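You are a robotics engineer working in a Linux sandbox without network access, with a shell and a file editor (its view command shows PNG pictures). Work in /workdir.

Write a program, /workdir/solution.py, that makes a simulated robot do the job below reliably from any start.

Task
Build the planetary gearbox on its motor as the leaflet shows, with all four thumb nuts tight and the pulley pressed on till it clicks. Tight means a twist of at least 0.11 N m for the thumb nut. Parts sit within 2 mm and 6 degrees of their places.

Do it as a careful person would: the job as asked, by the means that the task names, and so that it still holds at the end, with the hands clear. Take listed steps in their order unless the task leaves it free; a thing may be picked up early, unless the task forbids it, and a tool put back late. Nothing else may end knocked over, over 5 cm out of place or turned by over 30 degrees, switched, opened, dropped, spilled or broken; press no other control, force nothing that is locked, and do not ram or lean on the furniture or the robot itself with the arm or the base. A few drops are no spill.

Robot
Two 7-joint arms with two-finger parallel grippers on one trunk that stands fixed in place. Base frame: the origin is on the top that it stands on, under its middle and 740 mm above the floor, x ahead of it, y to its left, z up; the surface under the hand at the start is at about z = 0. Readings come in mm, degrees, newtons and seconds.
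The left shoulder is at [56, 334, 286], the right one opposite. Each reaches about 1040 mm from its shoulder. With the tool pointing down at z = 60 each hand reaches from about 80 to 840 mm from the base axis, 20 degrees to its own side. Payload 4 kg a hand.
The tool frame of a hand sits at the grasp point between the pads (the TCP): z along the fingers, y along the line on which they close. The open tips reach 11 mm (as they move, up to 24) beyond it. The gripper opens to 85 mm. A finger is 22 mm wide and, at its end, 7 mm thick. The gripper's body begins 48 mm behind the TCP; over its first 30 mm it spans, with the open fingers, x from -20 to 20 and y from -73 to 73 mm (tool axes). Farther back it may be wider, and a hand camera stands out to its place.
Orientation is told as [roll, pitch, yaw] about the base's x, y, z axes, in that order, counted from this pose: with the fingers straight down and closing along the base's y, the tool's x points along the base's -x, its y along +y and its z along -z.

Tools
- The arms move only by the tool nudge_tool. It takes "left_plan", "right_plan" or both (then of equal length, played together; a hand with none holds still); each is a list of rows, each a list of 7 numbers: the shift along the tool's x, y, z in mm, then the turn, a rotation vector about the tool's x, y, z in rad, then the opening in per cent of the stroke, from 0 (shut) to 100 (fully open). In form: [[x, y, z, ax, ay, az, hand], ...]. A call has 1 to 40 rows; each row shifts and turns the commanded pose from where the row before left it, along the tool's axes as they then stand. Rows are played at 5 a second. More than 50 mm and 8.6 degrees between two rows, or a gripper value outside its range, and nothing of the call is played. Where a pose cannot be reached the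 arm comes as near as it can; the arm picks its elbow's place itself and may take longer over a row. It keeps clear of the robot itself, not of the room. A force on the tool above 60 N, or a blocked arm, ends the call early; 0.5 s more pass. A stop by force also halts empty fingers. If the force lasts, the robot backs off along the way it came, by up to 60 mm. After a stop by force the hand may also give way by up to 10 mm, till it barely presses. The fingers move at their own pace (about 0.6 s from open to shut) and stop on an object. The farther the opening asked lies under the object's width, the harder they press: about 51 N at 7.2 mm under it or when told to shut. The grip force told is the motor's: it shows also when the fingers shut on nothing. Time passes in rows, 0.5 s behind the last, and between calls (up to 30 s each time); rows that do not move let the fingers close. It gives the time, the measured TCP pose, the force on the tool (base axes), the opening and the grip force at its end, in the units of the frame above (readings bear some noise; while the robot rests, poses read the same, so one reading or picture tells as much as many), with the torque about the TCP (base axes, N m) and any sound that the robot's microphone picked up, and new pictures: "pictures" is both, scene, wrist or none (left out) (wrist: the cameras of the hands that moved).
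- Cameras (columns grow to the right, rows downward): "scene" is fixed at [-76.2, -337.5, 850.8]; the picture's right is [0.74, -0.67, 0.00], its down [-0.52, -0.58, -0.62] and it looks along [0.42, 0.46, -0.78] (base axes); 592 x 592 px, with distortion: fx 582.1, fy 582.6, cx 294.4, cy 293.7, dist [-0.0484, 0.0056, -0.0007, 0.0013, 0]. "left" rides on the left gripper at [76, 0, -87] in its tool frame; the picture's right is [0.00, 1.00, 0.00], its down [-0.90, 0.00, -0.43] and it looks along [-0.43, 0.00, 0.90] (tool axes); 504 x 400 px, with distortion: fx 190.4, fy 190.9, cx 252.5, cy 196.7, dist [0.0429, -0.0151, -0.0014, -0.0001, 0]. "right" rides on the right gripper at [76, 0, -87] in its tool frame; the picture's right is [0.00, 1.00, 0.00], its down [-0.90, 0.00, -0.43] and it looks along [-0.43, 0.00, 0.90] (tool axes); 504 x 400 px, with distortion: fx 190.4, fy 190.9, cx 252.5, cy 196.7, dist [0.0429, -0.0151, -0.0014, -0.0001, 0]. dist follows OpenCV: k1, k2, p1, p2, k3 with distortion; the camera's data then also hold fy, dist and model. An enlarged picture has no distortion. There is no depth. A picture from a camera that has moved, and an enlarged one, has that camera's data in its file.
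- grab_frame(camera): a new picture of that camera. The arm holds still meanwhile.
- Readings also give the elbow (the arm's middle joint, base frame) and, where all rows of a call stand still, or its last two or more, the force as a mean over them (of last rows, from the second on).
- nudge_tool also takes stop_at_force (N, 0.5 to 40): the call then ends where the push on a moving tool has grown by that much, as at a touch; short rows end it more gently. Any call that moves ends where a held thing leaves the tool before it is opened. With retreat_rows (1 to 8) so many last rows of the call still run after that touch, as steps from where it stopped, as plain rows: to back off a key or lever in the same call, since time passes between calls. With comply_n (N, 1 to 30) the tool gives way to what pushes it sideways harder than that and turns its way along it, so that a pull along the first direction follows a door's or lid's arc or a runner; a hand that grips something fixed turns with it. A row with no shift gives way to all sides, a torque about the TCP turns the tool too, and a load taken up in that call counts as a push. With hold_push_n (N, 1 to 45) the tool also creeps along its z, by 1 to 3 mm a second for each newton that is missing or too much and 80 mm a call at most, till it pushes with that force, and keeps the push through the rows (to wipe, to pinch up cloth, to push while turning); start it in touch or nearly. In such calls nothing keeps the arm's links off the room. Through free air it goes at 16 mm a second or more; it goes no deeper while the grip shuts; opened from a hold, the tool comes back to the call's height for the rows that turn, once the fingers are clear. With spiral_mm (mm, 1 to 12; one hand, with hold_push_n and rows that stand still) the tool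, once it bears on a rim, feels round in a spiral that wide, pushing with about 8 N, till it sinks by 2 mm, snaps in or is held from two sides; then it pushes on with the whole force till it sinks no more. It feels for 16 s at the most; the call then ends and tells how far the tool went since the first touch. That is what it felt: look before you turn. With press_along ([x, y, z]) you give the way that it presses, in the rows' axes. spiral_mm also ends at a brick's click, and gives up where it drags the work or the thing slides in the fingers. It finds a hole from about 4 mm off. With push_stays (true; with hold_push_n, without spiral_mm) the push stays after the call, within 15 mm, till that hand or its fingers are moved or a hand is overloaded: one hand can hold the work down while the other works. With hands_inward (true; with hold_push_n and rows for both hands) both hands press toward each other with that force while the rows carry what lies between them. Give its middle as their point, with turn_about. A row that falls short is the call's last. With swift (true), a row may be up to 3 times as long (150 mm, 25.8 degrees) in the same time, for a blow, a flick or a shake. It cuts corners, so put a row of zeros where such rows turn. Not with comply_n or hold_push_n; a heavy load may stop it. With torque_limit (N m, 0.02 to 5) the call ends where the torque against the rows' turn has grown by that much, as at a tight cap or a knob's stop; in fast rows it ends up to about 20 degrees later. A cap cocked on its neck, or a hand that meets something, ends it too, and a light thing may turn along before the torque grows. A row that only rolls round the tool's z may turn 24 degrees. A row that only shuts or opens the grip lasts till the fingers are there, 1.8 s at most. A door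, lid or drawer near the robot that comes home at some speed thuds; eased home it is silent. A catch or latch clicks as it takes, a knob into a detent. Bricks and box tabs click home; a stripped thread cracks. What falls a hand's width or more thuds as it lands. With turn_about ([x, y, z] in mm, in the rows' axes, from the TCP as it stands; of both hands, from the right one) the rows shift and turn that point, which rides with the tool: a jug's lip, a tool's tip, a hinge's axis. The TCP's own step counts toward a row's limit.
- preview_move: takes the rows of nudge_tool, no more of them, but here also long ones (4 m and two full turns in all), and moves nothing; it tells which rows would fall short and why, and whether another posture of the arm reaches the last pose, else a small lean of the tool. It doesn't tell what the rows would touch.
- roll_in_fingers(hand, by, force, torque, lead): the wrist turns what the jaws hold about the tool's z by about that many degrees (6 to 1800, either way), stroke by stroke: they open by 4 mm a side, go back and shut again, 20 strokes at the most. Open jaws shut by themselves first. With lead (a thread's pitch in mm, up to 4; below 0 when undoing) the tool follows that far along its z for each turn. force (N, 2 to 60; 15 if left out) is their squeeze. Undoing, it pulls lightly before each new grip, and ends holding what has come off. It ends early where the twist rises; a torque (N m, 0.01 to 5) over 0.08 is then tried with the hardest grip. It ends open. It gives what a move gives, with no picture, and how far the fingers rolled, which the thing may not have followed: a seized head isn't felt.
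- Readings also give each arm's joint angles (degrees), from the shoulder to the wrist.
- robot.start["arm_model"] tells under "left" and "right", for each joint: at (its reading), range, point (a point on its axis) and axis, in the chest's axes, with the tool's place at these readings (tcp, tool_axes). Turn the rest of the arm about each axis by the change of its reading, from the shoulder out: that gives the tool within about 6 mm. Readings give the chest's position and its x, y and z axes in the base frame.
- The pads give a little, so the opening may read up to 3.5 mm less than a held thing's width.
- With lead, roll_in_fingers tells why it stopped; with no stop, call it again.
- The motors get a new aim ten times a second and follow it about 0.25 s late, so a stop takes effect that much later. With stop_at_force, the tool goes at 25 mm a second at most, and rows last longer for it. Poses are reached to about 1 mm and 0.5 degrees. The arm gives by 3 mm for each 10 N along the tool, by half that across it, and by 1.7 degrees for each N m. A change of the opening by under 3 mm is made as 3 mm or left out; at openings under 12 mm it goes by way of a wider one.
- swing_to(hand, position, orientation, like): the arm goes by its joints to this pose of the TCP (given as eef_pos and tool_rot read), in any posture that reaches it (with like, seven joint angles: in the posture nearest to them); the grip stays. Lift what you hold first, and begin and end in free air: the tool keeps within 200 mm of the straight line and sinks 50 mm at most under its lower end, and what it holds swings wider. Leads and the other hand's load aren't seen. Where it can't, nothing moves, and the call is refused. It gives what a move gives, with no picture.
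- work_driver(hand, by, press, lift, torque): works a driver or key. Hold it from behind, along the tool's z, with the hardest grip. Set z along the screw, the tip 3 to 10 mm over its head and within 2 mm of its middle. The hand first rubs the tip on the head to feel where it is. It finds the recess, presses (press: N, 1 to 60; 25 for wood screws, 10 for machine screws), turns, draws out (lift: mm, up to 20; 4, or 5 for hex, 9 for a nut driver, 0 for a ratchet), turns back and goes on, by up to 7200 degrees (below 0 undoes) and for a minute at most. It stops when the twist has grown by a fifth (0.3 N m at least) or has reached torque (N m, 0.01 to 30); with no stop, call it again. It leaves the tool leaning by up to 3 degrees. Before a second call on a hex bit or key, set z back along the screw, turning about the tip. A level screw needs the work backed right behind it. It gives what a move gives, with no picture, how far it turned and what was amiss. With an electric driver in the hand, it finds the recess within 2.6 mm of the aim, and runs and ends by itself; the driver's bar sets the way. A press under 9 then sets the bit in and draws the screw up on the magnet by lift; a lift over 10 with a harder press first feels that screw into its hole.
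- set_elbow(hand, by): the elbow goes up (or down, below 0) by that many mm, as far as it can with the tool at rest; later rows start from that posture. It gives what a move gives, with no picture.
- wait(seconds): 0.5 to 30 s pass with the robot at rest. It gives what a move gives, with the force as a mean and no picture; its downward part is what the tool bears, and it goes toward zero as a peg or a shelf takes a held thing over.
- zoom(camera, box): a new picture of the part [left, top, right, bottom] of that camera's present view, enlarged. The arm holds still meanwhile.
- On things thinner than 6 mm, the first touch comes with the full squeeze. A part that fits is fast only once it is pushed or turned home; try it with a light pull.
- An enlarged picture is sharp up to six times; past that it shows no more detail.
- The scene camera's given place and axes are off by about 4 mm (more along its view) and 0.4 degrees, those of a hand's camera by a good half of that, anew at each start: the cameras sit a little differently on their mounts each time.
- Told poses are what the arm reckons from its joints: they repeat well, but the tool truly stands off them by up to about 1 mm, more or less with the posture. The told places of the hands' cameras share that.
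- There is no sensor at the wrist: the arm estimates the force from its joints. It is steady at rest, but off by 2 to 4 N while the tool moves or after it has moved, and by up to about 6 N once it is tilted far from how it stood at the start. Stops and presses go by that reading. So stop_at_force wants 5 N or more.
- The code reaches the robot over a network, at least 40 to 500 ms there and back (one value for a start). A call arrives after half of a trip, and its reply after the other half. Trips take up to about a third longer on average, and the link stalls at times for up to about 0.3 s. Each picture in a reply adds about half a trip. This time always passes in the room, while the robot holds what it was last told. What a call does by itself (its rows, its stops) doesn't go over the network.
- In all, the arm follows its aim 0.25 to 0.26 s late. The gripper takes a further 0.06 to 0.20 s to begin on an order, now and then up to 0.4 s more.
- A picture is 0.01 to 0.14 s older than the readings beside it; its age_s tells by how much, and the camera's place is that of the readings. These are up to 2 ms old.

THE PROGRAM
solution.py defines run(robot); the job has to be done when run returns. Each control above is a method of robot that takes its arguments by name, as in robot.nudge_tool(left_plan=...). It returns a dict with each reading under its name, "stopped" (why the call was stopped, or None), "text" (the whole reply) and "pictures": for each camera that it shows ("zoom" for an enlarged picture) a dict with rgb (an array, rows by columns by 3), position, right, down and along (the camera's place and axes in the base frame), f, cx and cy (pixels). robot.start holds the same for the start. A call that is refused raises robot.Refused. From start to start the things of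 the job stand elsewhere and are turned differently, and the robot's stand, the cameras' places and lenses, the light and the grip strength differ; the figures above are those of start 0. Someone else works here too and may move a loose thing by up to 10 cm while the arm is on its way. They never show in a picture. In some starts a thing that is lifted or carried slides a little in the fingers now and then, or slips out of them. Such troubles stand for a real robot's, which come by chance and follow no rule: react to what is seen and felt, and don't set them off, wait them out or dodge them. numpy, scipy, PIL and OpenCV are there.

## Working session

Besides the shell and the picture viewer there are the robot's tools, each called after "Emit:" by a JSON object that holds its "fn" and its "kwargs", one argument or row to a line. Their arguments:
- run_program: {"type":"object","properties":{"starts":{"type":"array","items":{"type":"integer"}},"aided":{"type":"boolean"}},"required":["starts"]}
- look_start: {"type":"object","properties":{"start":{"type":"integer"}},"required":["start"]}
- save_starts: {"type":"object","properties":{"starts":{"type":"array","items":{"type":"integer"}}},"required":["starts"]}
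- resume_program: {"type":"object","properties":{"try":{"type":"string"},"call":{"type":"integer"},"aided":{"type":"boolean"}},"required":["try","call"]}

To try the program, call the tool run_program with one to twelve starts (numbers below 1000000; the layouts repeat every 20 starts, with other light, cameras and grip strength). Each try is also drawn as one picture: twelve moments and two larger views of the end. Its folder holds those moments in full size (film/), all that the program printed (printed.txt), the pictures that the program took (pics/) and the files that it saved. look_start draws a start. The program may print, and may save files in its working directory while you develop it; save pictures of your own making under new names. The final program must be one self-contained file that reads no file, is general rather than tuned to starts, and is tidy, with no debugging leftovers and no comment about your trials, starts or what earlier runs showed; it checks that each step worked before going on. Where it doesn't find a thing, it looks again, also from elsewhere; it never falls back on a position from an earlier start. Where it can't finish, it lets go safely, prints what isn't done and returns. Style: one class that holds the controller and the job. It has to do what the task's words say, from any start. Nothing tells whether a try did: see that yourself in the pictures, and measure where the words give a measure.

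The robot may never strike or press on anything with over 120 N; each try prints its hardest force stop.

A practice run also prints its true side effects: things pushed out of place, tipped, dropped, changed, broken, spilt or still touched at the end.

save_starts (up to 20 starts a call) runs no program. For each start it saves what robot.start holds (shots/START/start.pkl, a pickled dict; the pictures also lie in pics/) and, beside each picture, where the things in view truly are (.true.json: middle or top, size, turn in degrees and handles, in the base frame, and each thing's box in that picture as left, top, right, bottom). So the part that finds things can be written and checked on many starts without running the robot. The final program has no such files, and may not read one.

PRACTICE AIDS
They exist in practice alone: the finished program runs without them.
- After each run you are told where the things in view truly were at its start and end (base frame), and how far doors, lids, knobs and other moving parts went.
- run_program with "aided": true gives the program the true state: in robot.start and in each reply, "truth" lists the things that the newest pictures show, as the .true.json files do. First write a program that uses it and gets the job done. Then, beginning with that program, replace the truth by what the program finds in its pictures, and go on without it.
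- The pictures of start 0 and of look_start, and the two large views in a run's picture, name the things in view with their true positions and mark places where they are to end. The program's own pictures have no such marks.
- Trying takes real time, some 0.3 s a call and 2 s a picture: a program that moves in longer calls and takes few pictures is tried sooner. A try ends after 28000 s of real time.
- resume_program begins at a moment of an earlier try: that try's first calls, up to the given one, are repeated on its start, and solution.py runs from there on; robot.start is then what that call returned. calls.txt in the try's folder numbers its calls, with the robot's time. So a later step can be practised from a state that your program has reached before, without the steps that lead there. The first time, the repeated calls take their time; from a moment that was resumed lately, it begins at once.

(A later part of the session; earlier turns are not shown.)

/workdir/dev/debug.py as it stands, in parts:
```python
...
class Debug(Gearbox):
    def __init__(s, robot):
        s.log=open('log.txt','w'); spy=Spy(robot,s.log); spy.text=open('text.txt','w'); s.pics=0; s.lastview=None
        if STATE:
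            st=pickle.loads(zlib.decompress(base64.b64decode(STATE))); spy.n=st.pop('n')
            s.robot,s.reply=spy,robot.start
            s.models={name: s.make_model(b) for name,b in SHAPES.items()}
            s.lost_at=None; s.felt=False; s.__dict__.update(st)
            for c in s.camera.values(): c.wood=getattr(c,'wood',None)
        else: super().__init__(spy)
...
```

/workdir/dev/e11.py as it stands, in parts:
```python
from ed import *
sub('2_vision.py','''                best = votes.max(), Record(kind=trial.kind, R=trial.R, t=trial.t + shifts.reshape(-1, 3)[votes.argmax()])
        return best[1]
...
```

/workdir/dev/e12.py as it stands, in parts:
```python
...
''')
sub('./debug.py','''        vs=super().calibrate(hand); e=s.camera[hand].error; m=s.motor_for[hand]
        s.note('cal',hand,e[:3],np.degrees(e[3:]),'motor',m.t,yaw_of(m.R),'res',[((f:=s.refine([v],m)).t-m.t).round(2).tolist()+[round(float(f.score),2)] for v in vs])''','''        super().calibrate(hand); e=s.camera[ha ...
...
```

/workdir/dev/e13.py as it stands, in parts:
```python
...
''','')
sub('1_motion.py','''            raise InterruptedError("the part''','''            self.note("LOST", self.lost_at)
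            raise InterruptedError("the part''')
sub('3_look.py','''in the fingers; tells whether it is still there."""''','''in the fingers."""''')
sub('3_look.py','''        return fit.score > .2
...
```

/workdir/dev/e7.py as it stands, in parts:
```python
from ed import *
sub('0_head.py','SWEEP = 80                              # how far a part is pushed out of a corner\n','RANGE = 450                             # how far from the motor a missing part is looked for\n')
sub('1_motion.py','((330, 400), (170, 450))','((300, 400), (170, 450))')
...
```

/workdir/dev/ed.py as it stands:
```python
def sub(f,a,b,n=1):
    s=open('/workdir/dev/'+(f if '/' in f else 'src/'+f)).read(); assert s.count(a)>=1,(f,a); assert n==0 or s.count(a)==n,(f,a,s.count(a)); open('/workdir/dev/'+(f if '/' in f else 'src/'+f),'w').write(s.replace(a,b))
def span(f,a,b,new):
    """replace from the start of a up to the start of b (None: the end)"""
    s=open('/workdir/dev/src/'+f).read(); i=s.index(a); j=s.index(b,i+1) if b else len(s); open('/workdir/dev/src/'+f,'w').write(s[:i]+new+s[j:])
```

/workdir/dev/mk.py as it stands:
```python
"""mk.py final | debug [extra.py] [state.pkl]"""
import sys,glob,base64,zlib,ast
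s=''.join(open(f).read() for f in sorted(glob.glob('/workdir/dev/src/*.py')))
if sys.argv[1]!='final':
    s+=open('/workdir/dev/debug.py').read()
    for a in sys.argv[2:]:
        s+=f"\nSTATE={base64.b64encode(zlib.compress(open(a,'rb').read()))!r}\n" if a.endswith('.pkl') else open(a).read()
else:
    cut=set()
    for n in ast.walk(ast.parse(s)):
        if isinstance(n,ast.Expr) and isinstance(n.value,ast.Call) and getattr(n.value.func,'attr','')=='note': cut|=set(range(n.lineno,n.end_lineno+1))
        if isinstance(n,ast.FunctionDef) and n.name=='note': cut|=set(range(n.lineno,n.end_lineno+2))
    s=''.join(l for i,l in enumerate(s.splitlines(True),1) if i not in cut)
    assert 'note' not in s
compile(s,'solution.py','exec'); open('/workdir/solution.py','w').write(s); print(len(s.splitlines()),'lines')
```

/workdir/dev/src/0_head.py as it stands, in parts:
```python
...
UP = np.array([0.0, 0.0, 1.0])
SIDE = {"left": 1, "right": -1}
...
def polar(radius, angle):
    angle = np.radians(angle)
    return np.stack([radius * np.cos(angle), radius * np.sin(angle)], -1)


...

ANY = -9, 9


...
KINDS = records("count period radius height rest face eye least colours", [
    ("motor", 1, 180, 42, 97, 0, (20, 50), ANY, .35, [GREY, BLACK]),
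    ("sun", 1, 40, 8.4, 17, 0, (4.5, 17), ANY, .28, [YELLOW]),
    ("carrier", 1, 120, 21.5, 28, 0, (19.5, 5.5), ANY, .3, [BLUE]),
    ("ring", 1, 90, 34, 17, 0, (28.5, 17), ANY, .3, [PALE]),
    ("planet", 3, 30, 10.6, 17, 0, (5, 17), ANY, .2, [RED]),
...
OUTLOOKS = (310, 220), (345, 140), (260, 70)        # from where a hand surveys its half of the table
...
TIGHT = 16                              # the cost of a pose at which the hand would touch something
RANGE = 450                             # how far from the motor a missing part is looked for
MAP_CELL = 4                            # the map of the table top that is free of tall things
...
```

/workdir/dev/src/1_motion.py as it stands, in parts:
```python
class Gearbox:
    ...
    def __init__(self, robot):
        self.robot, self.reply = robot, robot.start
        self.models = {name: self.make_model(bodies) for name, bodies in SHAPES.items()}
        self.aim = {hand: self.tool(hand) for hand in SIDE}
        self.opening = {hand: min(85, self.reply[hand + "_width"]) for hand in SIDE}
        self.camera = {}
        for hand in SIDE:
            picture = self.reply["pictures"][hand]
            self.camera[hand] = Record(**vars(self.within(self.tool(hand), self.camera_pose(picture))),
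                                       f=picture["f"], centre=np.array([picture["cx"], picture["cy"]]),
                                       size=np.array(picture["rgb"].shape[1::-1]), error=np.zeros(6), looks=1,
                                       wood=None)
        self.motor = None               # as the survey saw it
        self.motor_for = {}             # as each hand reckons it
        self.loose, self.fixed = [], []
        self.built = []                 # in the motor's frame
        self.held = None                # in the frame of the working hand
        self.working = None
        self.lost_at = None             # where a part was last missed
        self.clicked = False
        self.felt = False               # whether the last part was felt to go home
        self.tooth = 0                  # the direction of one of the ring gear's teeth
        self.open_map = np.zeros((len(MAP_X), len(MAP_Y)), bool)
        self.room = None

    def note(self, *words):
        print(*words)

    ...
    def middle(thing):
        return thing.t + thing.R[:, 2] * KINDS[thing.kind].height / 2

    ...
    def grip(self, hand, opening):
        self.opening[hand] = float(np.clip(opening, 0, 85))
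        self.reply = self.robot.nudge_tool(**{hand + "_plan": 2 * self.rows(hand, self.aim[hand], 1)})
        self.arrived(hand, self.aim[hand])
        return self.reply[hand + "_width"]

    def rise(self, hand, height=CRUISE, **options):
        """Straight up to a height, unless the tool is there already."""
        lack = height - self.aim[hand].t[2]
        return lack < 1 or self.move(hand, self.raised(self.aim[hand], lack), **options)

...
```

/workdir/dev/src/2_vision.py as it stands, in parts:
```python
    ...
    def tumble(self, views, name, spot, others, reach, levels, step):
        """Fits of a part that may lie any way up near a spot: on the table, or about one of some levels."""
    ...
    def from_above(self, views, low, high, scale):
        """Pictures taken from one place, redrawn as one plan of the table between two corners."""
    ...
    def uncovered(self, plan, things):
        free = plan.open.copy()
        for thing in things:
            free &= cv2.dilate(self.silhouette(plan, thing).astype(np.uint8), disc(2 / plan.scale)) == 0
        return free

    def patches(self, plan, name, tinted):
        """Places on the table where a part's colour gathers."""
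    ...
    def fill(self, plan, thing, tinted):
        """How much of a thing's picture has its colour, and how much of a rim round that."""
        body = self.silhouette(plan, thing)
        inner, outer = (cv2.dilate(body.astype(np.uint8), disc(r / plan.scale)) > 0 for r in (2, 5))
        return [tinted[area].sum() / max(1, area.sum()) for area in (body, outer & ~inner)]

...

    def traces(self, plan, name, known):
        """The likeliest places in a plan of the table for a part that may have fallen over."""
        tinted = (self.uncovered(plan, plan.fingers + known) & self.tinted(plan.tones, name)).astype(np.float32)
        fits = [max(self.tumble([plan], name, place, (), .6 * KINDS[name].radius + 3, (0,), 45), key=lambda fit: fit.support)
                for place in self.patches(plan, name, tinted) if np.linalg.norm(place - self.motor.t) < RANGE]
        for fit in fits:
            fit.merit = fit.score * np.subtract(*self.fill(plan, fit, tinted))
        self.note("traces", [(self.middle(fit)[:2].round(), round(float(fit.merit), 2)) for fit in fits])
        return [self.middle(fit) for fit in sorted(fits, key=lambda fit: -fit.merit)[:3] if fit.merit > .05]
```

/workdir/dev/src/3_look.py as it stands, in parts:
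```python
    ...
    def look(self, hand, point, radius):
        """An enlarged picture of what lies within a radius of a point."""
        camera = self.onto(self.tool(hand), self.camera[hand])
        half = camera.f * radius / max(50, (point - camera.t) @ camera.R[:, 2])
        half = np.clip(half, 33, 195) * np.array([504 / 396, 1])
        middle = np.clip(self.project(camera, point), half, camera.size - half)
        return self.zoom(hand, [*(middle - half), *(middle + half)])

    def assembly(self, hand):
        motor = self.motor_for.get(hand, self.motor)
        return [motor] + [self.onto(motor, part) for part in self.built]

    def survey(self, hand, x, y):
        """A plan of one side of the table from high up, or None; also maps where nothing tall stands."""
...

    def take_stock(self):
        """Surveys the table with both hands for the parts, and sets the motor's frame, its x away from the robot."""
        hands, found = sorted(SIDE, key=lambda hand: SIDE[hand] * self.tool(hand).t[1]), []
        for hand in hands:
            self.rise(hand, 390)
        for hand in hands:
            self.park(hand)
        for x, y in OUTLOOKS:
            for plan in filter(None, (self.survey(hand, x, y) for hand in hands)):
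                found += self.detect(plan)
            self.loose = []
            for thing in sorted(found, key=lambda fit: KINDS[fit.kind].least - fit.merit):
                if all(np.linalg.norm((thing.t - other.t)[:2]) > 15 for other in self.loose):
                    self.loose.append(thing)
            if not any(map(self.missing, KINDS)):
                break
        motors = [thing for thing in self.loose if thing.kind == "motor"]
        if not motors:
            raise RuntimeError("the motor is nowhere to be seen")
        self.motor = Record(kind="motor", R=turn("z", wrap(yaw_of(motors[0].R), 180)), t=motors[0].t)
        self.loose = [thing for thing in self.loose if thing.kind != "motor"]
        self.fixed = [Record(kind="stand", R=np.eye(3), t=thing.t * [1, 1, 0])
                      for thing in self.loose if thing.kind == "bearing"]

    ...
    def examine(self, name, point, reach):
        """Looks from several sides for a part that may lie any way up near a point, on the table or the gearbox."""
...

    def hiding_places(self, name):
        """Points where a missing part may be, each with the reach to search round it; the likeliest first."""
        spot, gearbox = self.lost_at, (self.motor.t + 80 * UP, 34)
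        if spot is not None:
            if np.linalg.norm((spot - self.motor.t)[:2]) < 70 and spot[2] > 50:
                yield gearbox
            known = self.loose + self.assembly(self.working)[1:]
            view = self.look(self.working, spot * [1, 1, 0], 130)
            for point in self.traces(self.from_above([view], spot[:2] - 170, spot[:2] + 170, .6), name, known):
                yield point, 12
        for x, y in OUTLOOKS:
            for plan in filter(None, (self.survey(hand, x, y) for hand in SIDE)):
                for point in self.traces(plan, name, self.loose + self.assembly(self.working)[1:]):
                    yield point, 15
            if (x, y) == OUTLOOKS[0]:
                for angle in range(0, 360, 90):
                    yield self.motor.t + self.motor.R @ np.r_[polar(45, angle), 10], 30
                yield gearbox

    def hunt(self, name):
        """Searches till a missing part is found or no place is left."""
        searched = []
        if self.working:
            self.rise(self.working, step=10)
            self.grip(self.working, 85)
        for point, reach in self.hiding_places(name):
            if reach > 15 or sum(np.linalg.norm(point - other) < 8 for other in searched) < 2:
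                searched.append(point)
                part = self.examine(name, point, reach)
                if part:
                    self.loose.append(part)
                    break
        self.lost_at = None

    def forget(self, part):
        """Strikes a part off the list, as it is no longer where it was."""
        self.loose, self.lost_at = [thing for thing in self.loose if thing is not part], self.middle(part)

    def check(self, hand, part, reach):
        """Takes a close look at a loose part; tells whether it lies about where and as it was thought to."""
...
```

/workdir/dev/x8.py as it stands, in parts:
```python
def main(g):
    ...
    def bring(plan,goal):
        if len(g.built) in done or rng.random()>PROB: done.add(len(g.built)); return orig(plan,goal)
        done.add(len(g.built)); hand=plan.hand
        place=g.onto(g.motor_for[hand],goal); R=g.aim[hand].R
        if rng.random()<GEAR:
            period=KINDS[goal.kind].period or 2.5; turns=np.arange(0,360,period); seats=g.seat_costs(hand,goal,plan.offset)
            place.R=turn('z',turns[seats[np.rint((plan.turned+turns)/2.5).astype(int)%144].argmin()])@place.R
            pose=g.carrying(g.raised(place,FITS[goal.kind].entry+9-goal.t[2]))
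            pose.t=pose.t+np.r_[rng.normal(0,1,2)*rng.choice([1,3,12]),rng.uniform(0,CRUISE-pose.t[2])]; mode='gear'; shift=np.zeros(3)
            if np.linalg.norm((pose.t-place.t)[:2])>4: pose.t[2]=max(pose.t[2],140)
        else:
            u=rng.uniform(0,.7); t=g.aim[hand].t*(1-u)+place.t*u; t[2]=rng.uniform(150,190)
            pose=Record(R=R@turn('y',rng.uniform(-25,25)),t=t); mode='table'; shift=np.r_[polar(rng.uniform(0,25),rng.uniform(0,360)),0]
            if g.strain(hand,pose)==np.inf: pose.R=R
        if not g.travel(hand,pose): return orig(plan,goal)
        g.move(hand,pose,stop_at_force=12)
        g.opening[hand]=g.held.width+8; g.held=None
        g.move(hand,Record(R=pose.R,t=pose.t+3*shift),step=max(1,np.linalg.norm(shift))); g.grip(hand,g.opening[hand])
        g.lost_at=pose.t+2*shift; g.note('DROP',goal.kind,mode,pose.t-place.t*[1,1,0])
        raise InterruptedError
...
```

```bash
cd /workdir/dev; cp -r src src_035; cat > e15.py <<'E'
from ed import *
span('2_vision.py','    def traces(self',None,'''    def traces(self, plans, name, around):
        """The likeliest places in plans of the table for a part that may have fallen over."""
        motor, *built = self.assembly(self.working)
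        known, fits = self.loose + built + [motor] * (name in LIKE_MOTOR), []
        for plan in plans:
            tinted = (self.uncovered(plan, plan.fingers + known) & self.tinted(plan.tones, name)).astype(np.float32)
            for place in self.patches(plan, name, tinted):
                if np.linalg.norm((place - around)[:2]) < RANGE:
                    fit = max(self.tumble([plan], name, place, (), .6 * KINDS[name].radius + 3, (0,), 45),
                              key=lambda fit: fit.support)
                    fit.merit = fit.score * np.subtract(*self.fill(plan, fit, tinted))
                    fits.append(fit)
        self.note("traces", [(self.middle(fit)[:2].round(), round(float(fit.merit), 2)) for fit in fits])
        return [self.middle(fit) for fit in sorted(fits, key=lambda fit: -fit.merit)[:4] if fit.merit > .05]
''')
span('3_look.py','    def hiding_places(self','    def forget(self','''    def hiding_places(self, name):
        """Points where a missing part may be, each with the reach to search round it; the likeliest first."""
        spot, around, gearbox = self.lost_at, self.motor.t, (self.motor.t + 80 * UP, 34)
        if spot is not None:
            if np.linalg.norm((spot - self.motor.t)[:2]) < 70 and spot[2] > 50:
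                yield gearbox
            view, around = self.look(self.working, spot * [1, 1, 0], 130), (spot + self.motor.t) / 2
            for point in self.traces([self.from_above([view], spot[:2] - 170, spot[:2] + 170, .6)], name, spot):
                yield point, 12
        for x, y in OUTLOOKS:
            for point in self.traces(self.survey_both(x, y), name, around):
                yield point, 15
            if (x, y) == OUTLOOKS[0]:
                for angle in range(0, 360, 90):
                    yield self.motor.t + self.motor.R @ np.r_[polar(45, angle), 10], 30
                yield gearbox

    def hunt(self, name):
        """Searches till a missing part is seen for sure; if it never is, the best guess is given a try."""
        searched, guesses = [], []
        if self.working:
            self.rise(self.working, step=10)
            self.grip(self.working, 85)
        for point, reach in self.hiding_places(name):
            if reach > 15 or sum(np.linalg.norm(point - other) < 8 for other in searched) < 2:
                searched.append(point)
                part = self.examine(name, point, reach)
                if part and part.score > SURE:
                    self.loose.append(part)
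                    break
                if part and sum(np.linalg.norm(self.middle(part) - other) < 15 for other in self.guessed) < 2:
                    guesses.append(part)
        else:
            if guesses:
                self.loose.append(max(guesses, key=lambda part: part.score))
                self.guessed.append(self.middle(self.loose[-1]))
        self.lost_at = None

''')
sub('3_look.py','''    def take_stock(self):
        """Surveys the table with both hands for the parts, and sets the motor's frame, its x away from the robot."""
''','''    def survey_both(self, x, y):
        """Plans of both sides of the table, beginning with the hand that is at work."""
        plans = [self.survey(hand, x, y) for hand in sorted(SIDE, key=lambda hand: hand != self.working)]
        return [plan for plan in plans if plan]

    def take_stock(self):
        """Surveys the table with both hands for the parts, and sets the motor's frame, its x away from the robot."""
''')
sub('3_look.py','''            for plan in filter(None, (self.survey(hand, x, y) for hand in hands)):
''','''            for plan in self.survey_both(x, y):
''')
sub('1_motion.py','''        self.clicked = False
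''','''        self.guessed = []               # where a missing part was thought to lie
        self.clicked = False
''')
sub('0_head.py','''ANY = -9, 9
''','''LIKE_MOTOR = "ring", "bearing", "pulley"        # parts that their colour does not tell from the motor
ANY = -9, 9
''')
sub('0_head.py','''RANGE = 450 ''','''SURE = .4                               # the share of a part's edges that must show for a sure find
RANGE = 450 ''')
sub('0_head.py','how far from the motor a missing part is looked for','how far off a missing part is looked for')
sub('./debug.py','s.lost_at=None; s.felt=False;','s.lost_at=None; s.felt=False; s.guessed=[];')
E
python e15.py; python mk.py final; grep -n "working" src/3_look.py | head -30
```

```text
1549 lines
56:        plans = [self.survey(hand, x, y) for hand in sorted(SIDE, key=lambda hand: hand != self.working)]
140:        hand = max(SIDE, key=lambda hand: len(poses[hand]) + 2.5 * (hand == self.working))
154:        motor, *built = self.assembly(self.working)
164:        others = self.assembly(self.working)
191:            view, around = self.look(self.working, spot * [1, 1, 0], 130), (spot + self.motor.t) / 2
205:        if self.working:
206:            self.rise(self.working, step=10)
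207:            self.grip(self.working, 85)
271:        hand = self.working
```

```bash
cd /workdir/dev; sed -e 's/rng.random()>PROB/rng.random()>PROB[len(g.built)]/' -e 's/^SEED,PROB,GEAR=.*/SEED,PROB,GEAR=1,[.2,.2,.2,.2,.2,.2,.9,.9,.9,.7,.5,.5,.7,1],.9/' x8.py > x11.py; python mk.py debug x11.py
```

```text
1692 lines
```

Emit:
{"fn": "run_program", "kwargs": {
  "starts": [3,5,8,10,11,14,15,19],
  "aided": true
}}

```text
start 3: the program ran to its end; ended at 2446 s after 925 calls; force stops 0; side effects: none; picture: runs/036_start3/film.png
truly, at the start (base frame, mm): sun gear middle [219.0, -225.0, 9.0], turned 57.0 degrees; planet carrier middle [191.0, -110.0, 14.0], turned -165.0 degrees; ring gear middle [276.0, 285.0, 9.0], turned 110.0 degrees; planet gear middle [396.0, 146.0, 9.0], turned -135.0 degrees; planet gear middle [321.0, 13.0, 9.0], turned 74.0 degrees; planet gear middle [408.0, -52.0, 9.0], turned -50.0 degrees; output plate middle [100.0, 137.0, 17.0], turned 68.0 degrees; gearbox cover middle [369.0, -291.0, 12.0], turned -51.0 degrees; output bearing middle [310.0, -215.0, 15.0], turned -90.0 degrees; thumb nut middle [387.0, -155.0, 7.0], turned 41.0 degrees; thumb nut middle [243.0, -413.0, 7.0], turned 25.0 degrees; thumb nut middle [318.0, -402.0, 7.0], turned 93.0 degrees; thumb nut middle [452.0, -81.0, 7.0], turned 16.0 degrees; belt pulley middle [448.0, -248.0, 9.0], turned -84.0 degrees; leaflet middle [608.0, -136.0, 133.0], turned -89.0 degrees
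truly, at the end (base frame, mm): sun gear middle [320.0, -90.0, 65.0], turned 143.0 degrees; planet carrier middle [320.0, -90.0, 64.0], turned 150.0 degrees; ring gear middle [320.0, -90.0, 59.0], turned 0.0 degrees; planet gear middle [311.0, -104.0, 65.0], turned 113.0 degrees; planet gear middle [312.0, -76.0, 65.0], turned 84.0 degrees; planet gear middle [335.0, -90.0, 65.0], turned -63.0 degrees; gearbox cover middle [320.0, -90.0, 78.0], turned -90.0 degrees; output bearing middle [319.0, -90.0, 87.0], turned -69.0 degrees; thumb nut middle [296.0, -66.0, 96.0], turned 152.0 degrees; thumb nut middle [344.0, -114.0, 96.0], turned 165.0 degrees; thumb nut middle [296.0, -114.0, 96.0], turned 73.0 degrees; thumb nut middle [344.0, -66.0, 96.0], turned 1.0 degrees; belt pulley middle [319.0, -90.0, 100.0], turned 43.0 degrees

start 5: the program ran to its end; ended at 3284 s after 1227 calls; force stops 0; side effects: gb nut1 on the floor; picture: runs/036_start5/film.png
truly, at the start (base frame, mm): sun gear middle [323.0, 203.0, 9.0], turned -74.0 degrees; planet carrier middle [405.0, 187.0, 14.0], turned 77.0 degrees; ring gear middle [222.0, 228.0, 9.0], turned -105.0 degrees; planet gear middle [318.0, 111.0, 9.0], turned 151.0 degrees; planet gear middle [94.0, 90.0, 9.0], turned 42.0 degrees; planet gear middle [318.0, 324.0, 9.0], turned 123.0 degrees; output plate middle [403.0, -47.0, 17.0], turned -90.0 degrees; gearbox cover middle [334.0, -198.0, 12.0], turned -61.0 degrees; output bearing middle [310.0, -115.0, 15.0], turned -90.0 degrees; thumb nut middle [262.0, 16.0, 7.0], turned 16.0 degrees; thumb nut middle [273.0, -62.0, 7.0], turned 65.0 degrees; thumb nut middle [74.0, -194.0, 7.0], turned 92.0 degrees; thumb nut middle [420.0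, 100.0, 7.0], turned -17.0 degrees; belt pulley middle [172.0, -85.0, 9.0], turned 7.0 degrees; leaflet middle [561.0, -33.0, 133.0], turned -93.0 degrees
truly, at the end (base frame, mm): sun gear middle [320.0, 10.0, 65.0], turned -63.0 degrees; planet carrier middle [320.0, 10.0, 64.0], turned -88.0 degrees; ring gear middle [320.0, 10.0, 59.0], turned -180.0 degrees; planet gear middle [336.0, 11.0, 65.0], turned -146.0 degrees; planet gear middle [313.0, -4.0, 65.0], turned 5.0 degrees; output plate middle [320.0, 10.0, 90.0], turned -88.0 degrees; gearbox cover middle [320.0, 10.0, 78.0], turned 90.0 degrees; output bearing middle [320.0, 10.0, 87.0], turned -154.0 degrees; thumb nut middle [296.0, -14.0, 96.0], turned 85.0 degrees; thumb nut middle [254.0, -1525.0, -730.0], turned 143.0 degrees; thumb nut middle [344.0, 34.0, 96.0], turned -158.0 degrees; thumb nut middle [296.0, 34.0, 96.0], turned -11.0 degrees; belt pulley middle [172.0, -85.0, 9.0], turned 7.0 degrees; leaflet middle [561.0, -33.0, 133.0], turned -93.0 degrees
RuntimeError: the nut cannot be taken

start 8: the program ran to its end; ended at 2259 s after 1154 calls; force stops 0; side effects: none; picture: runs/036_start8/film.png
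truly, at the start (base frame, mm): sun gear middle [158.0, 228.0, 9.0], turned -53.0 degrees; planet carrier middle [452.0, 235.0, 14.0], turned -156.0 degrees; ring gear middle [204.0, 346.0, 9.0], turned -16.0 degrees; planet gear middle [442.0, 86.0, 9.0], turned 125.0 degrees; planet gear middle [461.0, 148.0, 9.0], turned 74.0 degrees; planet gear middle [438.0, 360.0, 9.0], turned -164.0 degrees; output plate middle [262.0, 215.0, 17.0], turned 152.0 degrees; gearbox cover middle [283.0, -256.0, 12.0], turned 66.0 degrees; output bearing middle [310.0, -15.0, 15.0], turned -90.0 degrees; thumb nut middle [317.0, 308.0, 7.0], turned 126.0 degrees; thumb nut middle [152.0, 82.0, 7.0], turned 17.0 degrees; thumb nut middle [401.0, 20.0, 7.0], turned -135.0 degrees; thumb nut middle [313.0, -75.0, 7.0], turned 171.0 degrees; belt pulley middle [133.0, -143.0, 9.0], turned -19.0 degrees; leaflet middle [608.0, 68.0, 133.0], turned -91.0 degrees
truly, at the end (base frame, mm): sun gear middle [320.0, 110.0, 65.0], turned -143.0 degrees; planet carrier middle [320.0, 110.0, 64.0], turned -94.0 degrees; ring gear middle [320.0, 110.0, 59.0], turned 0.0 degrees; planet gear middle [336.0, 109.0, 65.0], turned 149.0 degrees; planet gear middle [311.0, 97.0, 65.0], turned -2.0 degrees; planet gear middle [313.0, 124.0, 65.0], turned 145.0 degrees; output plate middle [445.0, 106.0, 17.0], turned -85.0 degrees; gearbox cover middle [444.0, 107.0, 12.0], turned 124.0 degrees; output bearing middle [445.0, 106.0, 33.0], turned -78.0 degrees; thumb nut middle [317.0, 308.0, 7.0], turned 126.0 degrees; thumb nut middle [152.0, 82.0, 7.0], turned 17.0 degrees; thumb nut middle [401.0, 20.0, 7.0], turned -135.0 degrees; thumb nut middle [313.0, -75.0, 7.0], turned 171.0 degrees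; belt pulley middle [133.0, -143.0, 9.0], turned -19.0 degrees; leaflet middle [608.0, 68.0, 133.0], turned -91.0 degrees
RuntimeError: the bearing cannot be taken

start 10: the program ran to its end; ended at 4230 s after 770 calls; force stops 0; side effects: none; picture: runs/036_start10/film.png
truly, at the start (base frame, mm): sun gear middle [268.0, -65.0, 9.0], turned 71.0 degrees; planet carrier middle [168.0, 205.0, 14.0], turned 54.0 degrees; ring gear middle [326.0, 293.0, 9.0], turned 167.0 degrees; planet gear middle [421.0, 246.0, 9.0], turned -4.0 degrees; planet gear middle [430.0, 47.0, 9.0], turned -121.0 degrees; planet gear middle [326.0, 128.0, 9.0], turned -169.0 degrees; output plate middle [406.0, 117.0, 17.0], turned -95.0 degrees; gearbox cover middle [433.0, -46.0, 12.0], turned 102.0 degrees; output bearing middle [310.0, -115.0, 15.0], turned -90.0 degrees; thumb nut middle [280.0, -283.0, 7.0], turned 149.0 degrees; thumb nut middle [202.0, -287.0, 7.0], turned -29.0 degrees; thumb nut middle [369.0, -158.0, 7.0], turned -141.0 degrees; thumb nut middle [243.0, -25.0, 7.0], turned 137.0 degrees; belt pulley middle [206.0, 94.0, 9.0], turned 162.0 degrees; leaflet middle [609.0, 10.0, 133.0], turned -90.0 degrees
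truly, at the end (base frame, mm): sun gear middle [320.0, 10.0, 65.0], turned 38.0 degrees; ring gear middle [320.0, 10.0, 59.0], turned -90.0 degrees; planet gear middle [312.0, -3.0, 65.0], turned -134.0 degrees; planet gear middle [336.0, 10.0, 65.0], turned 165.0 degrees; planet gear middle [312.0, 24.0, 65.0], turned -105.0 degrees; output plate middle [320.0, 10.0, 90.0], turned -92.0 degrees; gearbox cover middle [320.0, 10.0, 79.0], turned -180.0 degrees; output bearing middle [320.0, 10.0, 87.0], turned -83.0 degrees; thumb nut middle [280.0, -283.0, 7.0], turned 149.0 degrees; thumb nut middle [202.0, -287.0, 7.0], turned -29.0 degrees; thumb nut middle [344.0, 35.0, 97.0], turned 144.0 degrees; thumb nut middle [243.0, -25.0, 7.0], turned 137.0 degrees; belt pulley middle [206.0, 94.0, 9.0], turned 162.0 degrees; leaflet middle [609.0, 10.0, 133.0], turned -90.0 degrees
RuntimeError: the nut does not go to its place

start 11: the program ran to its end; ended at 2498 s after 983 calls; force stops 0; side effects: none; picture: runs/036_start11/film.png
truly, at the start (base frame, mm): sun gear middle [221.0, 146.0, 9.0], turned -36.0 degrees; planet carrier middle [181.0, 24.0, 14.0], turned -106.0 degrees; ring gear middle [337.0, 290.0, 9.0], turned -98.0 degrees; planet gear middle [161.0, 353.0, 9.0], turned -17.0 degrees; planet gear middle [109.0, 216.0, 9.0], turned 19.0 degrees; planet gear middle [299.0, 363.0, 9.0], turned -89.0 degrees; output plate middle [304.0, 169.0, 17.0], turned 135.0 degrees; gearbox cover middle [338.0, -62.0, 12.0], turned -32.0 degrees; output bearing middle [260.0, -65.0, 15.0], turned -90.0 degrees; thumb nut middle [140.0, 109.0, 7.0], turned -136.0 degrees; thumb nut middle [394.0, -203.0, 7.0], turned -31.0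 degrees; thumb nut middle [398.0, 59.0, 7.0], turned -53.0 degrees; thumb nut middle [378.0, 13.0, 7.0], turned -5.0 degrees; belt pulley middle [249.0, 294.0, 9.0], turned -110.0 degrees; leaflet middle [543.0, 87.0, 133.0], turned -87.0 degrees
truly, at the end (base frame, mm): sun gear middle [270.0, 60.0, 65.0], turned -39.0 degrees; ring gear middle [270.0, 60.0, 59.0], turned 0.0 degrees; planet gear middle [286.0, 60.0, 65.0], turned -132.0 degrees; output plate middle [270.0, 60.0, 90.0], turned 152.0 degrees; gearbox cover middle [270.0, 60.0, 78.0], turned -90.0 degrees; output bearing middle [270.0, 60.0, 87.0], turned 63.0 degrees; thumb nut middle [246.0, 84.0, 96.0], turned -129.0 degrees; thumb nut middle [294.0, 36.0, 96.0], turned 88.0 degrees; thumb nut middle [246.0, 36.0, 96.0], turned -121.0 degrees; thumb nut middle [294.0, 84.0, 96.0], turned -60.0 degrees; belt pulley middle [270.0, 60.0, 100.0], turned -156.0 degrees

start 14: the program ran to its end; ended at 1832 s after 709 calls; force stops 1, the hardest at 60 N; side effects: none; picture: runs/036_start14/film.png
truly, at the start (base frame, mm): sun gear middle [142.0, -233.0, 9.0], turned -18.0 degrees; planet carrier middle [112.0, -108.0, 14.0], turned -117.0 degrees; ring gear middle [449.0, 206.0, 9.0], turned 131.0 degrees; planet gear middle [94.0, 26.0, 9.0], turned -46.0 degrees; planet gear middle [204.0, -108.0, 9.0], turned -179.0 degrees; planet gear middle [191.0, -12.0, 9.0], turned 15.0 degrees; output plate middle [361.0, 52.0, 17.0], turned 104.0 degrees; gearbox cover middle [360.0, -361.0, 12.0], turned 17.0 degrees; output bearing middle [260.0, -165.0, 15.0], turned -90.0 degrees; thumb nut middle [137.0, -48.0, 7.0], turned -111.0 degrees; thumb nut middle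 [88.0, -40.0, 7.0], turned -69.0 degrees; thumb nut middle [408.0, -49.0, 7.0], turned 100.0 degrees; thumb nut middle [299.0, 88.0, 7.0], turned -48.0 degrees; belt pulley middle [30.0, -187.0, 9.0], turned 97.0 degrees; leaflet middle [545.0, -88.0, 133.0], turned -89.0 degrees
truly, at the end (base frame, mm): sun gear middle [270.0, -40.0, 65.0], turned 145.0 degrees; planet carrier middle [270.0, -40.0, 64.0], turned -99.0 degrees; ring gear middle [270.0, -40.0, 59.0], turned 0.0 degrees; planet gear middle [94.0, 26.0, 9.0], turned -46.0 degrees; planet gear middle [371.0, -120.0, 9.0], turned 22.0 degrees; planet gear middle [191.0, -12.0, 9.0], turned 15.0 degrees; output plate middle [361.0, 52.0, 17.0], turned 104.0 degrees; gearbox cover middle [360.0, -361.0, 12.0], turned 17.0 degrees; output bearing middle [260.0, -165.0, 15.0], turned -90.0 degrees; thumb nut middle [137.0, -48.0, 7.0], turned -111.0 degrees; thumb nut middle [88.0, -40.0, 7.0], turned -69.0 degrees; thumb nut middle [408.0, -49.0, 7.0], turned 100.0 degrees; thumb nut middle [299.0, 88.0, 7.0], turned -48.0 degrees; belt pulley middle [30.0, -187.0, 9.0], turned 97.0 degrees; leaflet middle [545.0, -88.0, 133.0], turned -89.0 degrees
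RuntimeError: the planet does not go on

start 15: the program ran to its end; ended at 5522 s after 1320 calls; force stops 0; side effects: none; picture: runs/036_start15/film.png
truly, at the start (base frame, mm): sun gear middle [221.0, -103.0, 9.0], turned 118.0 degrees; planet carrier middle [241.0, 103.0, 14.0], turned -96.0 degrees; ring gear middle [331.0, 102.0, 9.0], turned -63.0 degrees; planet gear middle [290.0, 230.0, 9.0], turned 131.0 degrees; planet gear middle [149.0, -110.0, 9.0], turned -166.0 degrees; planet gear middle [223.0, 11.0, 9.0], turned 125.0 degrees; output plate middle [467.0, 114.0, 17.0], turned -158.0 degrees; gearbox cover middle [162.0, -252.0, 12.0], turned 49.0 degrees; output bearing middle [310.0, -215.0, 15.0], turned -90.0 degrees; thumb nut middle [459.0, -19.0, 7.0], turned 154.0 degrees; thumb nut middle [373.0, -258.0, 7.0], turned -147.0 degrees; thumb nut middle [150.0, -69.0, 7.0], turned 115.0 degrees; thumb nut middle [409.0, -214.0, 7.0], turned -127.0 degrees; belt pulley middle [268.0, 177.0, 9.0], turned -143.0 degrees; leaflet middle [594.0, -179.0, 133.0], turned -90.0 degrees
truly, at the end (base frame, mm): sun gear middle [320.0, -90.0, 65.0], turned 142.0 degrees; planet carrier middle [320.0, -90.0, 64.0], turned -84.0 degrees; ring gear middle [320.0, -90.0, 59.0], turned -90.0 degrees; planet gear middle [313.0, -104.0, 65.0], turned 38.0 degrees; planet gear middle [336.0, -88.0, 65.0], turned 66.0 degrees; output plate middle [320.0, -90.0, 90.0], turned 156.0 degrees; gearbox cover middle [320.0, -90.0, 78.0], turned -90.0 degrees; output bearing middle [320.0, -90.0, 87.0], turned -72.0 degrees; thumb nut middle [296.0, -114.0, 96.0], turned 106.0 degrees; thumb nut middle [344.0, -66.0, 96.0],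 turned -134.0 degrees; thumb nut middle [296.0, -66.0, 96.0], turned 102.0 degrees; thumb nut middle [344.0, -114.0, 96.0], turned -9.0 degrees; belt pulley middle [320.0, -90.0, 100.0], turned 59.0 degrees

start 19: the program ran to its end; ended at 1514 s after 777 calls; force stops 0; side effects: none; picture: runs/036_start19/film.png
truly, at the start (base frame, mm): sun gear middle [368.0, -77.0, 9.0], turned -102.0 degrees; planet carrier middle [185.0, 19.0, 14.0], turned -179.0 degrees; ring gear middle [406.0, 45.0, 9.0], turned 173.0 degrees; planet gear middle [318.0, 310.0, 9.0], turned 178.0 degrees; planet gear middle [165.0, -134.0, 9.0], turned 19.0 degrees; planet gear middle [470.0, 215.0, 9.0], turned -145.0 degrees; output plate middle [395.0, 210.0, 17.0], turned 122.0 degrees; gearbox cover middle [297.0, -331.0, 12.0], turned -10.0 degrees; output bearing middle [310.0, -115.0, 15.0], turned -90.0 degrees; thumb nut middle [283.0, -214.0, 7.0], turned 21.0 degrees; thumb nut middle [211.0, -169.0, 7.0], turned 100.0 degrees; thumb nut middle [406.0, -238.0, 7.0], turned 99.0 degrees; thumb nut middle [242.0, -46.0, 7.0], turned 19.0 degrees; belt pulley middle [312.0, 109.0, 9.0], turned -23.0 degrees; leaflet middle [608.0, -14.0, 133.0], turned -91.0 degrees
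truly, at the end (base frame, mm): sun gear middle [320.0, 10.0, 65.0], turned -116.0 degrees; planet carrier middle [320.0, 10.0, 64.0], turned 151.0 degrees; ring gear middle [320.0, 10.0, 59.0], turned -90.0 degrees; planet gear middle [335.0, 10.0, 65.0], turned -165.0 degrees; planet gear middle [312.0, 23.0, 65.0], turned -134.0 degrees; planet gear middle [312.0, -4.0, 65.0], turned 161.0 degrees; output plate middle [322.0, 38.0, 89.0], turned -102.0 degrees; gearbox cover middle [416.0, 135.0, 12.0], turned -120.0 degrees; output bearing middle [310.0, -115.0, 15.0], turned -90.0 degrees; thumb nut middle [283.0, -214.0, 7.0], turned 21.0 degrees; thumb nut middle [211.0, -169.0, 7.0], turned 100.0 degrees; thumb nut middle [428.0, -260.0, 7.0], turned -12.0 degrees; thumb nut middle [242.0, -46.0, 7.0], turned 19.0 degrees; belt pulley middle [312.0, 109.0, 9.0], turned -22.0 degrees; leaflet middle [608.0, -14.0, 133.0], turned -91.0 degrees
RuntimeError: the cover does not go on
```

```bash
cd /workdir/dev; ./drops.sh 036 | sed 's/ WRONG e99 tNone/?/g' | cut -c1-1300
```

```text
-- 036_start10
sun@49 d 56 | carr@72 T d 67 50 | ring@134 d 50 | plan@161 d 69 56 | plan@188 d 69 56 | plan@215 d 69 56 | plat@245 d Dg X(z90 t0 s0.43) P | cove@290 d Dg X(z78 t1 s0.49) | bear@320 d 100 P | nut@358 d Dg X(z93 t2 s0.66 WRONG e4 t180.0) d 91 R X(z93 t0 s0.64 WRONG e4 t180.0) R X(z93 t0 s0.67 WRONG e4 t180.0) R X(z93 t0 s0.66 WRONG e4 t180.0) d 91 R X(z93 t0 s0.66 WRONG e4 t180.0) R X(z93 t0 s0.67 WRONG e4 t180.0) R X(z93 t0 s0.68 WRONG e4 t180.0) d 92 R X(z93 t1 s0.64 WRONG e4 t180.0) R X(z93 t0 s0.66 WRONG e4 t180.0) R X(z93 t0 s0.68 WRONG e4 t180.0) d 91 R X(z93 t1 s0.63 WRONG e4 t180.0) R X(z93 t1 s0.68 WRONG e4 t180.0) R X(z93 t0 s0.67 WRONG e4 t180.0) d 92 R X(z93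 t1 s0.62 WRONG e4 t180.0) RuntimeError: the nut does not go to its place | end@770
-- 036_start11
sun@49 d 56 | carr@72 d 67 53 | ring@113 d 50 | plan@137 T d Dg x X(z10 t91 s0.53) T X(z9 t0 s0.67) T d 68 65 65 61 P | plan@304 T X(z9 t0 s0.57) d 69 67 67 56 | plan@359 T d 69 66 67 55 | plat@411 d 73 | cove@436 d Dg X(z108 t0 s0.61) d 67 | bear@488 d Dg x X(z4 t1 s0.74 WRONG e1 t180.0) d 100 P | nut@572 d Dt X(z10 t88 s0.26 WRONG e76 t0.0) x X(z7 t0 s0.73) d 95 R | nut@673 d Dg X(z102 t0 s0.67) R | nut@718 d Dg X(z102 t1 s0.68) R | nut@766 T d Dg X(z102 t1 s0.69 WRONG e68 t0.0) R | pull@829 T d Dg X(z103 t180 s0.53 WRONG e2 t0.0) T X(z13 t91 s0.48) T X(z10 t0 s0.67) d 94 P | end@981
-- 036_start14
sun@49 T d Dg X(z69 t107 s0.31 WRONG e11 t0.0) x x x x x X(z17 t166 s0.25 WRONG e48 t0.0) x X(z69 t3 s0.28 WRONG e11 t0.0) x x x! x! T SW X(z8 t91 s0.45) T X(z9 t1 s0.48) d 56 | carr@365 d 67 53 | ring@406 d 50 | plan@430 d Dg X(z73 t42 s0.50) T SW LOST X(z71 t65 s0.53) T SW X(z71 t64 s0.48) T SW X(z65 t0 s0.56) d SW X(z65 t1 s0.55) d SW X(z65 t0 s0.55) d SW d 78 78 78 78 78 78 78 78 78 d 78 78 78 78 78 78 78 78 78 d 78 78 78 78 78 77 78 78 77 RuntimeError: the planet does not go on | end@708
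-- 036_start15
sun@49 d 56 | carr@72 d 67 50 | ring@113 d 50 | plan@137 d 69 56 | plan@164 d X(z9 t1 s0.48) d 69 56 | plan@215 d 69 57 | plat@242 d Dg X(z95 t0 s0.42) P | cove@289 T d Dg X(z105 t9 s0.52) d 67 | bear@363 d 100 P | nut@399 d 95 R | nut@428 d Dg X(z93 t0 s0.58 WRONG e4 t180.0) d 91 R X(z93 t0 s0.60 WRONG e68 t0.0) R X(z93 t1 s0.61 WRONG e68 t0.0) R X(z93 t0 s0.59 WRONG e68 t0.0) d 91 R X(z93 t2 s0.58 WRONG e68 t0.0) R X(z93 t1 s0.58 WRONG e68 t0.0) R X(z93 t1 s0.62 WRONG e69 t0.0) d 91 R X(z93 t2 s0.55 WRONG e68 t0.0) R X(z93 t1 s0.59 WRONG e68 t0.0) R X(z93 t1 s0.55 WRONG e68 t0.0) d 92 R X(z93 t1 s0.62 WRONG e68 t0.0) R X(z96 t174 s0.54 WRONG e69 t0.0) T X(z11 t91 s0.39) X(z10 t90 s0.46) T X(z7 t0 s0.61) d 95 R | nut@895 d 95 R | nut@932 d Dg X(z85 t104 s0.32 WRONG e15 t0.0) X(z11 t65 s0.32 WRONG e190 t0.0) X(z10 t63 s0.30 WRONG e152 t90.0) x X(z10 t64 s0.30 WRONG e71 t90.0) X(z10 t88 s0.43) T X(z6 t1 s0.40) X(z10 t78 s0.25 WRONG e109 t0.0) X(z7 t0 s0.73) d 96 96 97 99 99 99 99 99 99 X(z7 t0 s0.67) d 96 R | pull@1189 d Dt X(z14 t90 s0.37) X(z13 t91 s0.49) T X(z10 t0 s0.68) d 105 93 P | end@1318
-- 036_start19
sun@49 d 56 | carr@72 d 67 50 | ring@113 d 50 | plan@137 d LOST X(z10 t118 s0.42) T X(z9 t1 s0.55) d 69 56 | plan@236 d Dg x X(z9 t180 s0.51?) T X(z10 t116 s0.56) T X(z9 t0 s0.50) d 69 56 | plan@374 d 69 56 | plat@401 d Dt X(z12 t124 s0.57) T X(z17 t0 s0.70) d 73 | cove@494 T X(z12 t0 s0.62) d Dg x X(z11 t180 s0.72) T X(z30 t90 s0.74) T X(z12 t0 s0.67) d 107 107 107 107 107 107 107 107 107 d 107 107 107 106 107 107 106 107 106 d 107 106 106 106 106 106 106 106 105 RuntimeError: the cover does not go on | end@776
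-- 036_start3
sun@49 T d 56 | carr@90 d 67 50 | ring@134 T d 50 | plan@176 d 68 56 | plan@203 d 69 65 65 66 P | plan@249 d 69 56 | plat@276 d Dg X(z90 t0 s0.43) P | cove@324 d Dg X(z78 t1 s0.56) | bear@354 d Dg X(z108 t6 s0.69) P | nut@399 d Dg x X(z10 t91 s0.44) T X(z10 t90 s0.55) T X(z7 t0 s0.77) d 95 R | nut@551 T d LOST X(z87 t102 s0.35 WRONG e12 t0.0) X(z9 t91 s0.52) T X(z6 t1 s0.45) T d 97 95 R | nut@693 d 96 R | nut@722 d LOST X(z53 t17 s0.31 WRONG e49 t0.0) X(z7 t0 s0.67) d 95 R | pull@803 d Dg X(z103 t91 s0.48) T SW X(z103 t91 s0.40) T SW X(z10 t0 s0.62) d 93 P | end@925
-- 036_start5
sun@49 d 56 | carr@72 d Dg X(z76 t48 s0.64) T SW X(z14 t0 s0.45) d 67 50 | ring@177 T X(z10 t1 s0.56) T d Dg X(z105 t0 s0.58) d 50 | plan@272 d 69 56 | plan@299 d 69 56 | plan@329 d 69 56 | plat@359 d Dg X(z94 t10 s0.47) P X(z93 t10 s0.43) d 74 P | cove@459 d Dg x X(z12 t0 s0.60) d 67 | bear@541 d Dg X(z94 t1 s0.72 WRONG e1 t180.0) d 101 P | nut@608 d 95 R | nut@637 T d 95 R | nut@688 d 95 R | nut@717 d Dg X(z71 t69 s0.29 WRONG e30 t0.0) x x x X(z11 t106 s0.25 WRONG e285 t0.0) X(z10 t72 s0.33 WRONG e218 t0.0) x X(z23 t106 s0.30 WRONG e79 t0.0) X(z29 t116 s0.27 WRONG e81 t0.0) x X(z85 t148 s0.34 WRONG e12 t0.0) x x X(z10 t108 s0.29 WRONG e206 t0.0) T SW X(z84 t104 s0.38 WRONG e50 t0.0) X(z10 t74 s0.26 WRONG e289 t0.0) X(z10 t75 s0.31 WRONG e225 t0.0) x X(z11 t104 s0.42 WRONG e89 t0.0) T X(z10 t66 s0.34 WRONG e189 t0.0) x X(z10 t73 s0.26 WRONG e288 t0.0) x X(z21 t104 s0.30 WRONG e81 t0.0) x x X(z86 t152 s0.36 WRONG e13 t0.0) x x X(z11 t109 s0.38 WRONG e286 t0.0) X(z10 t78 s0.26 WRONG e224 t0.0) T RuntimeError: the nut cannot be taken | end@1227
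-- 036_start8
sun@49 T X(z9 t1 s0.45) T d 56 | carr@120 d Dg X(z64 t0 s0.70) d 67 50 | ring@190 T d 50 | plan@232 d 69 56 | plan@259 d Dg X(z79 t30 s0.41 WRONG e33 t0.0) T SW X(z11 t90 s0.65) T X(z9 t0 s0.69) d 69 56 | plan@381 d 69 56 | plat@408 T d Dg x X(z12 t124 s0.58) T X(z17 t0 s0.74) d 73 | cove@536 T d Dg X(z79 t1 s0.57) | bear@587 d Dg X(z108 t13 s0.62) d 115 115 114 112 111 112 112 111 111 x! x x! X(z13 t71 s0.52 WRONG e97 t2.0) T SW x! x x! X(z12 t71 s0.49 WRONG e97 t2.0) T SW x! x x! X(z22 t61 s0.60 WRONG e96 t2.0) T SW x! x x! X(z13 t71 s0.47 WRONG e97 t2.0) T SW x! x x! X(z13 t71 s0.45 WRONG e98 t2.0) T SW x! x x! X(z13 t66 s0.55 WRONG e98 t2.0) T SW x! x x! X(z29 t76 s0.43 WRONG e99 t2.0) T RuntimeError: the bearing cannot be taken | end@1153
```

```bash
cd /workdir/dev; L=../runs/036_start14/log.txt; grep -v '^      #' $L | awk '/== state 430/{p=1} p' | grep 'DROP\|^exam\|sweep\|^plan\|rescue\|^grip\|LOST\|released\|^measure' | head -40 | cut -c1-135; grep -B3 -A2 "passed its limit" $L | cut -c1-200; for d in ../runs/034_* ../runs/036_*; do grep -B1 '^inspect plate' $d/log.txt | grep -v '^--' | tail -2 | tr '\n' ' ' | awk '{y=$8+90; y=(y+420)%120-60; printf "(true %s seen %s) ", y, $(NF-2)}'; done
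```

```text
measure carrier [-0.04  0.27 50.  ] 0.41 0.79
plan planet [ 204.98 -107.85   -0.  ] 0.00 left 262.50 0 direct=True 0.00 0.10
grip 12.90 35.20
DROP planet gear [ -2.21  18.65 153.04]
examine planet [271.17 -40.    79.97] found [277.42 -27.59  72.81] 41.83 -120.80 0.50 0.42 [453, 457, 461]
measure carrier [-0.06  0.31 50.01] 0.30 0.77
plan planet [280.33 -22.72  66.48] 41.83 left 0 35 direct=False 626.33 636.63
sweep ('left', 8, -20, 'rescue') [ 7.76 14.87 98.7 ] 19.44 5.38 [ 0.  0. 30.]
rescue off [-0.65 -0.45  0.42]
grip 19.60
LOST [278.5 -24.8 123.4]
examine planet [271.17 -40.    79.97] found [276.01 -23.99  71.35] 64.61 40.96 0.53 0.46 [477, 481, 485]
measure carrier [-0.15  0.26 50.01] 0.54 0.79
plan planet [270.21 -29.02  67.71] 64.61 left 180 49 direct=False 24569.88 24578.38
sweep ('left', 1, -35, 'rescue') [16.34 26.75 96.6 ] 13.35 8.02 [ 0.  0. 30.]
rescue off [ 0.24 -0.12  0.41]
examine planet [271.17 -40.    79.97] found [279.43 -27.14  70.72] 64.39 49.96 0.48 0.41 [502, 506, 510]
plan planet [274.5  -33.01  67.04] 64.39 left 180 49 direct=False 2785.53 2794.03
sweep ('left', 11, 0, 'rescue') [-3.7  14.61 98.83] 20.30 7.58 [-3.88  6.72 28.98]
rescue off [0.06 0.1  0.1 ]
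examine planet [271.17 -40.    79.97] found [280.13 -28.67  65.42] 0.45 33.12 0.56 0.39 [523, 527, 531]
plan planet [280.08 -28.72  56.92] 0.00 left 222.50 0 direct=True 19.95 21.35
sweep ('left', 8, 0, 'rescue') [13.33 19.12 93.19] 13.09 8.16 [ 0.  0. 30.]
rescue off [ 0.22 -0.25 -9.13]
examine planet [271.17 -40.    79.97] found [280.47 -28.57  65.29] 1.00 32.89 0.55 0.38 [543, 547, 551]
plan planet [280.33 -28.63  56.79] 0.00 left 222.50 0 direct=True 17.56 18.96
sweep ('left', 2, 0, 'rescue') [13.58 19.21 93.06] 13.10 8.17 [ 0.  0. 30.]
rescue off [-0.27 -0.25 -9.06]
examine planet [271.17 -40.    79.97] found [280.42 -28.63  65.1 ] 0.47 32.81 0.55 0.38 [563, 567, 571]
plan planet [280.35 -28.63  56.6 ] 0.00 left 222.50 0 direct=True 17.60 19.00
sweep ('right', 2, 0, 'rescue') [13.6  19.21 92.87] 13.11 8.41 [ 0.  0. 30.]
rescue off [-0.18 -0.09  0.44]
grip 12.90
released 0.20 [219.66  75.26   0.76]
plan planet [219.66  75.26   0.  ] 0.00 right 22.50 0 direct=True 0.00 0.00
grip 12.90 44.00
released 0.30 [ 370.26 -119.99   -0.09]
plan planet [ 370.26 -119.99   -0.  ] 0.00 right 22.50 0 direct=True 0.00 0.00
grip 12.90 28.00
released 0.28 [ 370.03 -119.95   -0.18]
      #514 t1382 nudge l [267.3, -25.6, 178.5] [0.1, -0.2, 165.0] F[-0.6, 0.3, -0.3] w27.7/0 J[59, 22, 0, 104, 0, 54, -44] {'stop_at_force': 12}  
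      #515 t1387 nudge l [267.5, -25.5, 98.7] [0.1, -0.1, 165.0] F[-0.9, 1.2, 0.4] w27.7/0 J[59, 30, 0, 110, 0, 40, -44] {'stop_at_force': 10}  
rescue off [0.06 0.1  0.1 ]
      #516 t1388 nudge l [269.3, -22.1, 102.7] [-0.1, -0.3, 165.1] F[-1.1, 1.0, -0.6] w5.9/0 J[59, 30, 0, 110, 0, 41, -44]  stopped in row 1 (left hand): the force on the tool passed its limit at 60 N
      #517 t1390 nudge l [269.4, -22.4, 102.8] [-0.1, -0.3, 165.1] F[-1.2, 0.9, -0.4] w26.9/0 J[59, 30, 0, 110, 0, 41, -44]   
      #518 t1394 nudge l [268.9, -22.6, 183.0] [0.0, 0.2, 165.1] F[-0.5, -1.3, -0.4] w26.9/0 J[59, 22, 0, 104, 0, 54, -45] {'stop_at_force': 20}  
(true -30 seen 1.13) (true -30 seen -0.14) (true -30 seen -0.67) (true -30 seen 1.32) (true -30 seen -0.26) (true -30 seen 0.37) (true -30 seen -0.09) (true -30 seen 0.02) (true -30 seen -0.12) (true -30 seen 0.26) (true -30 seen -1.17) (true -30 seen 0.42) (true -30 seen 0.59) (true -30 seen 5.63) (true -30 seen 5.36) (true -30 seen -0.07) (true -30 seen -1.22) (true -30 seen 2.75) (true -30 seen 0.26) 
```

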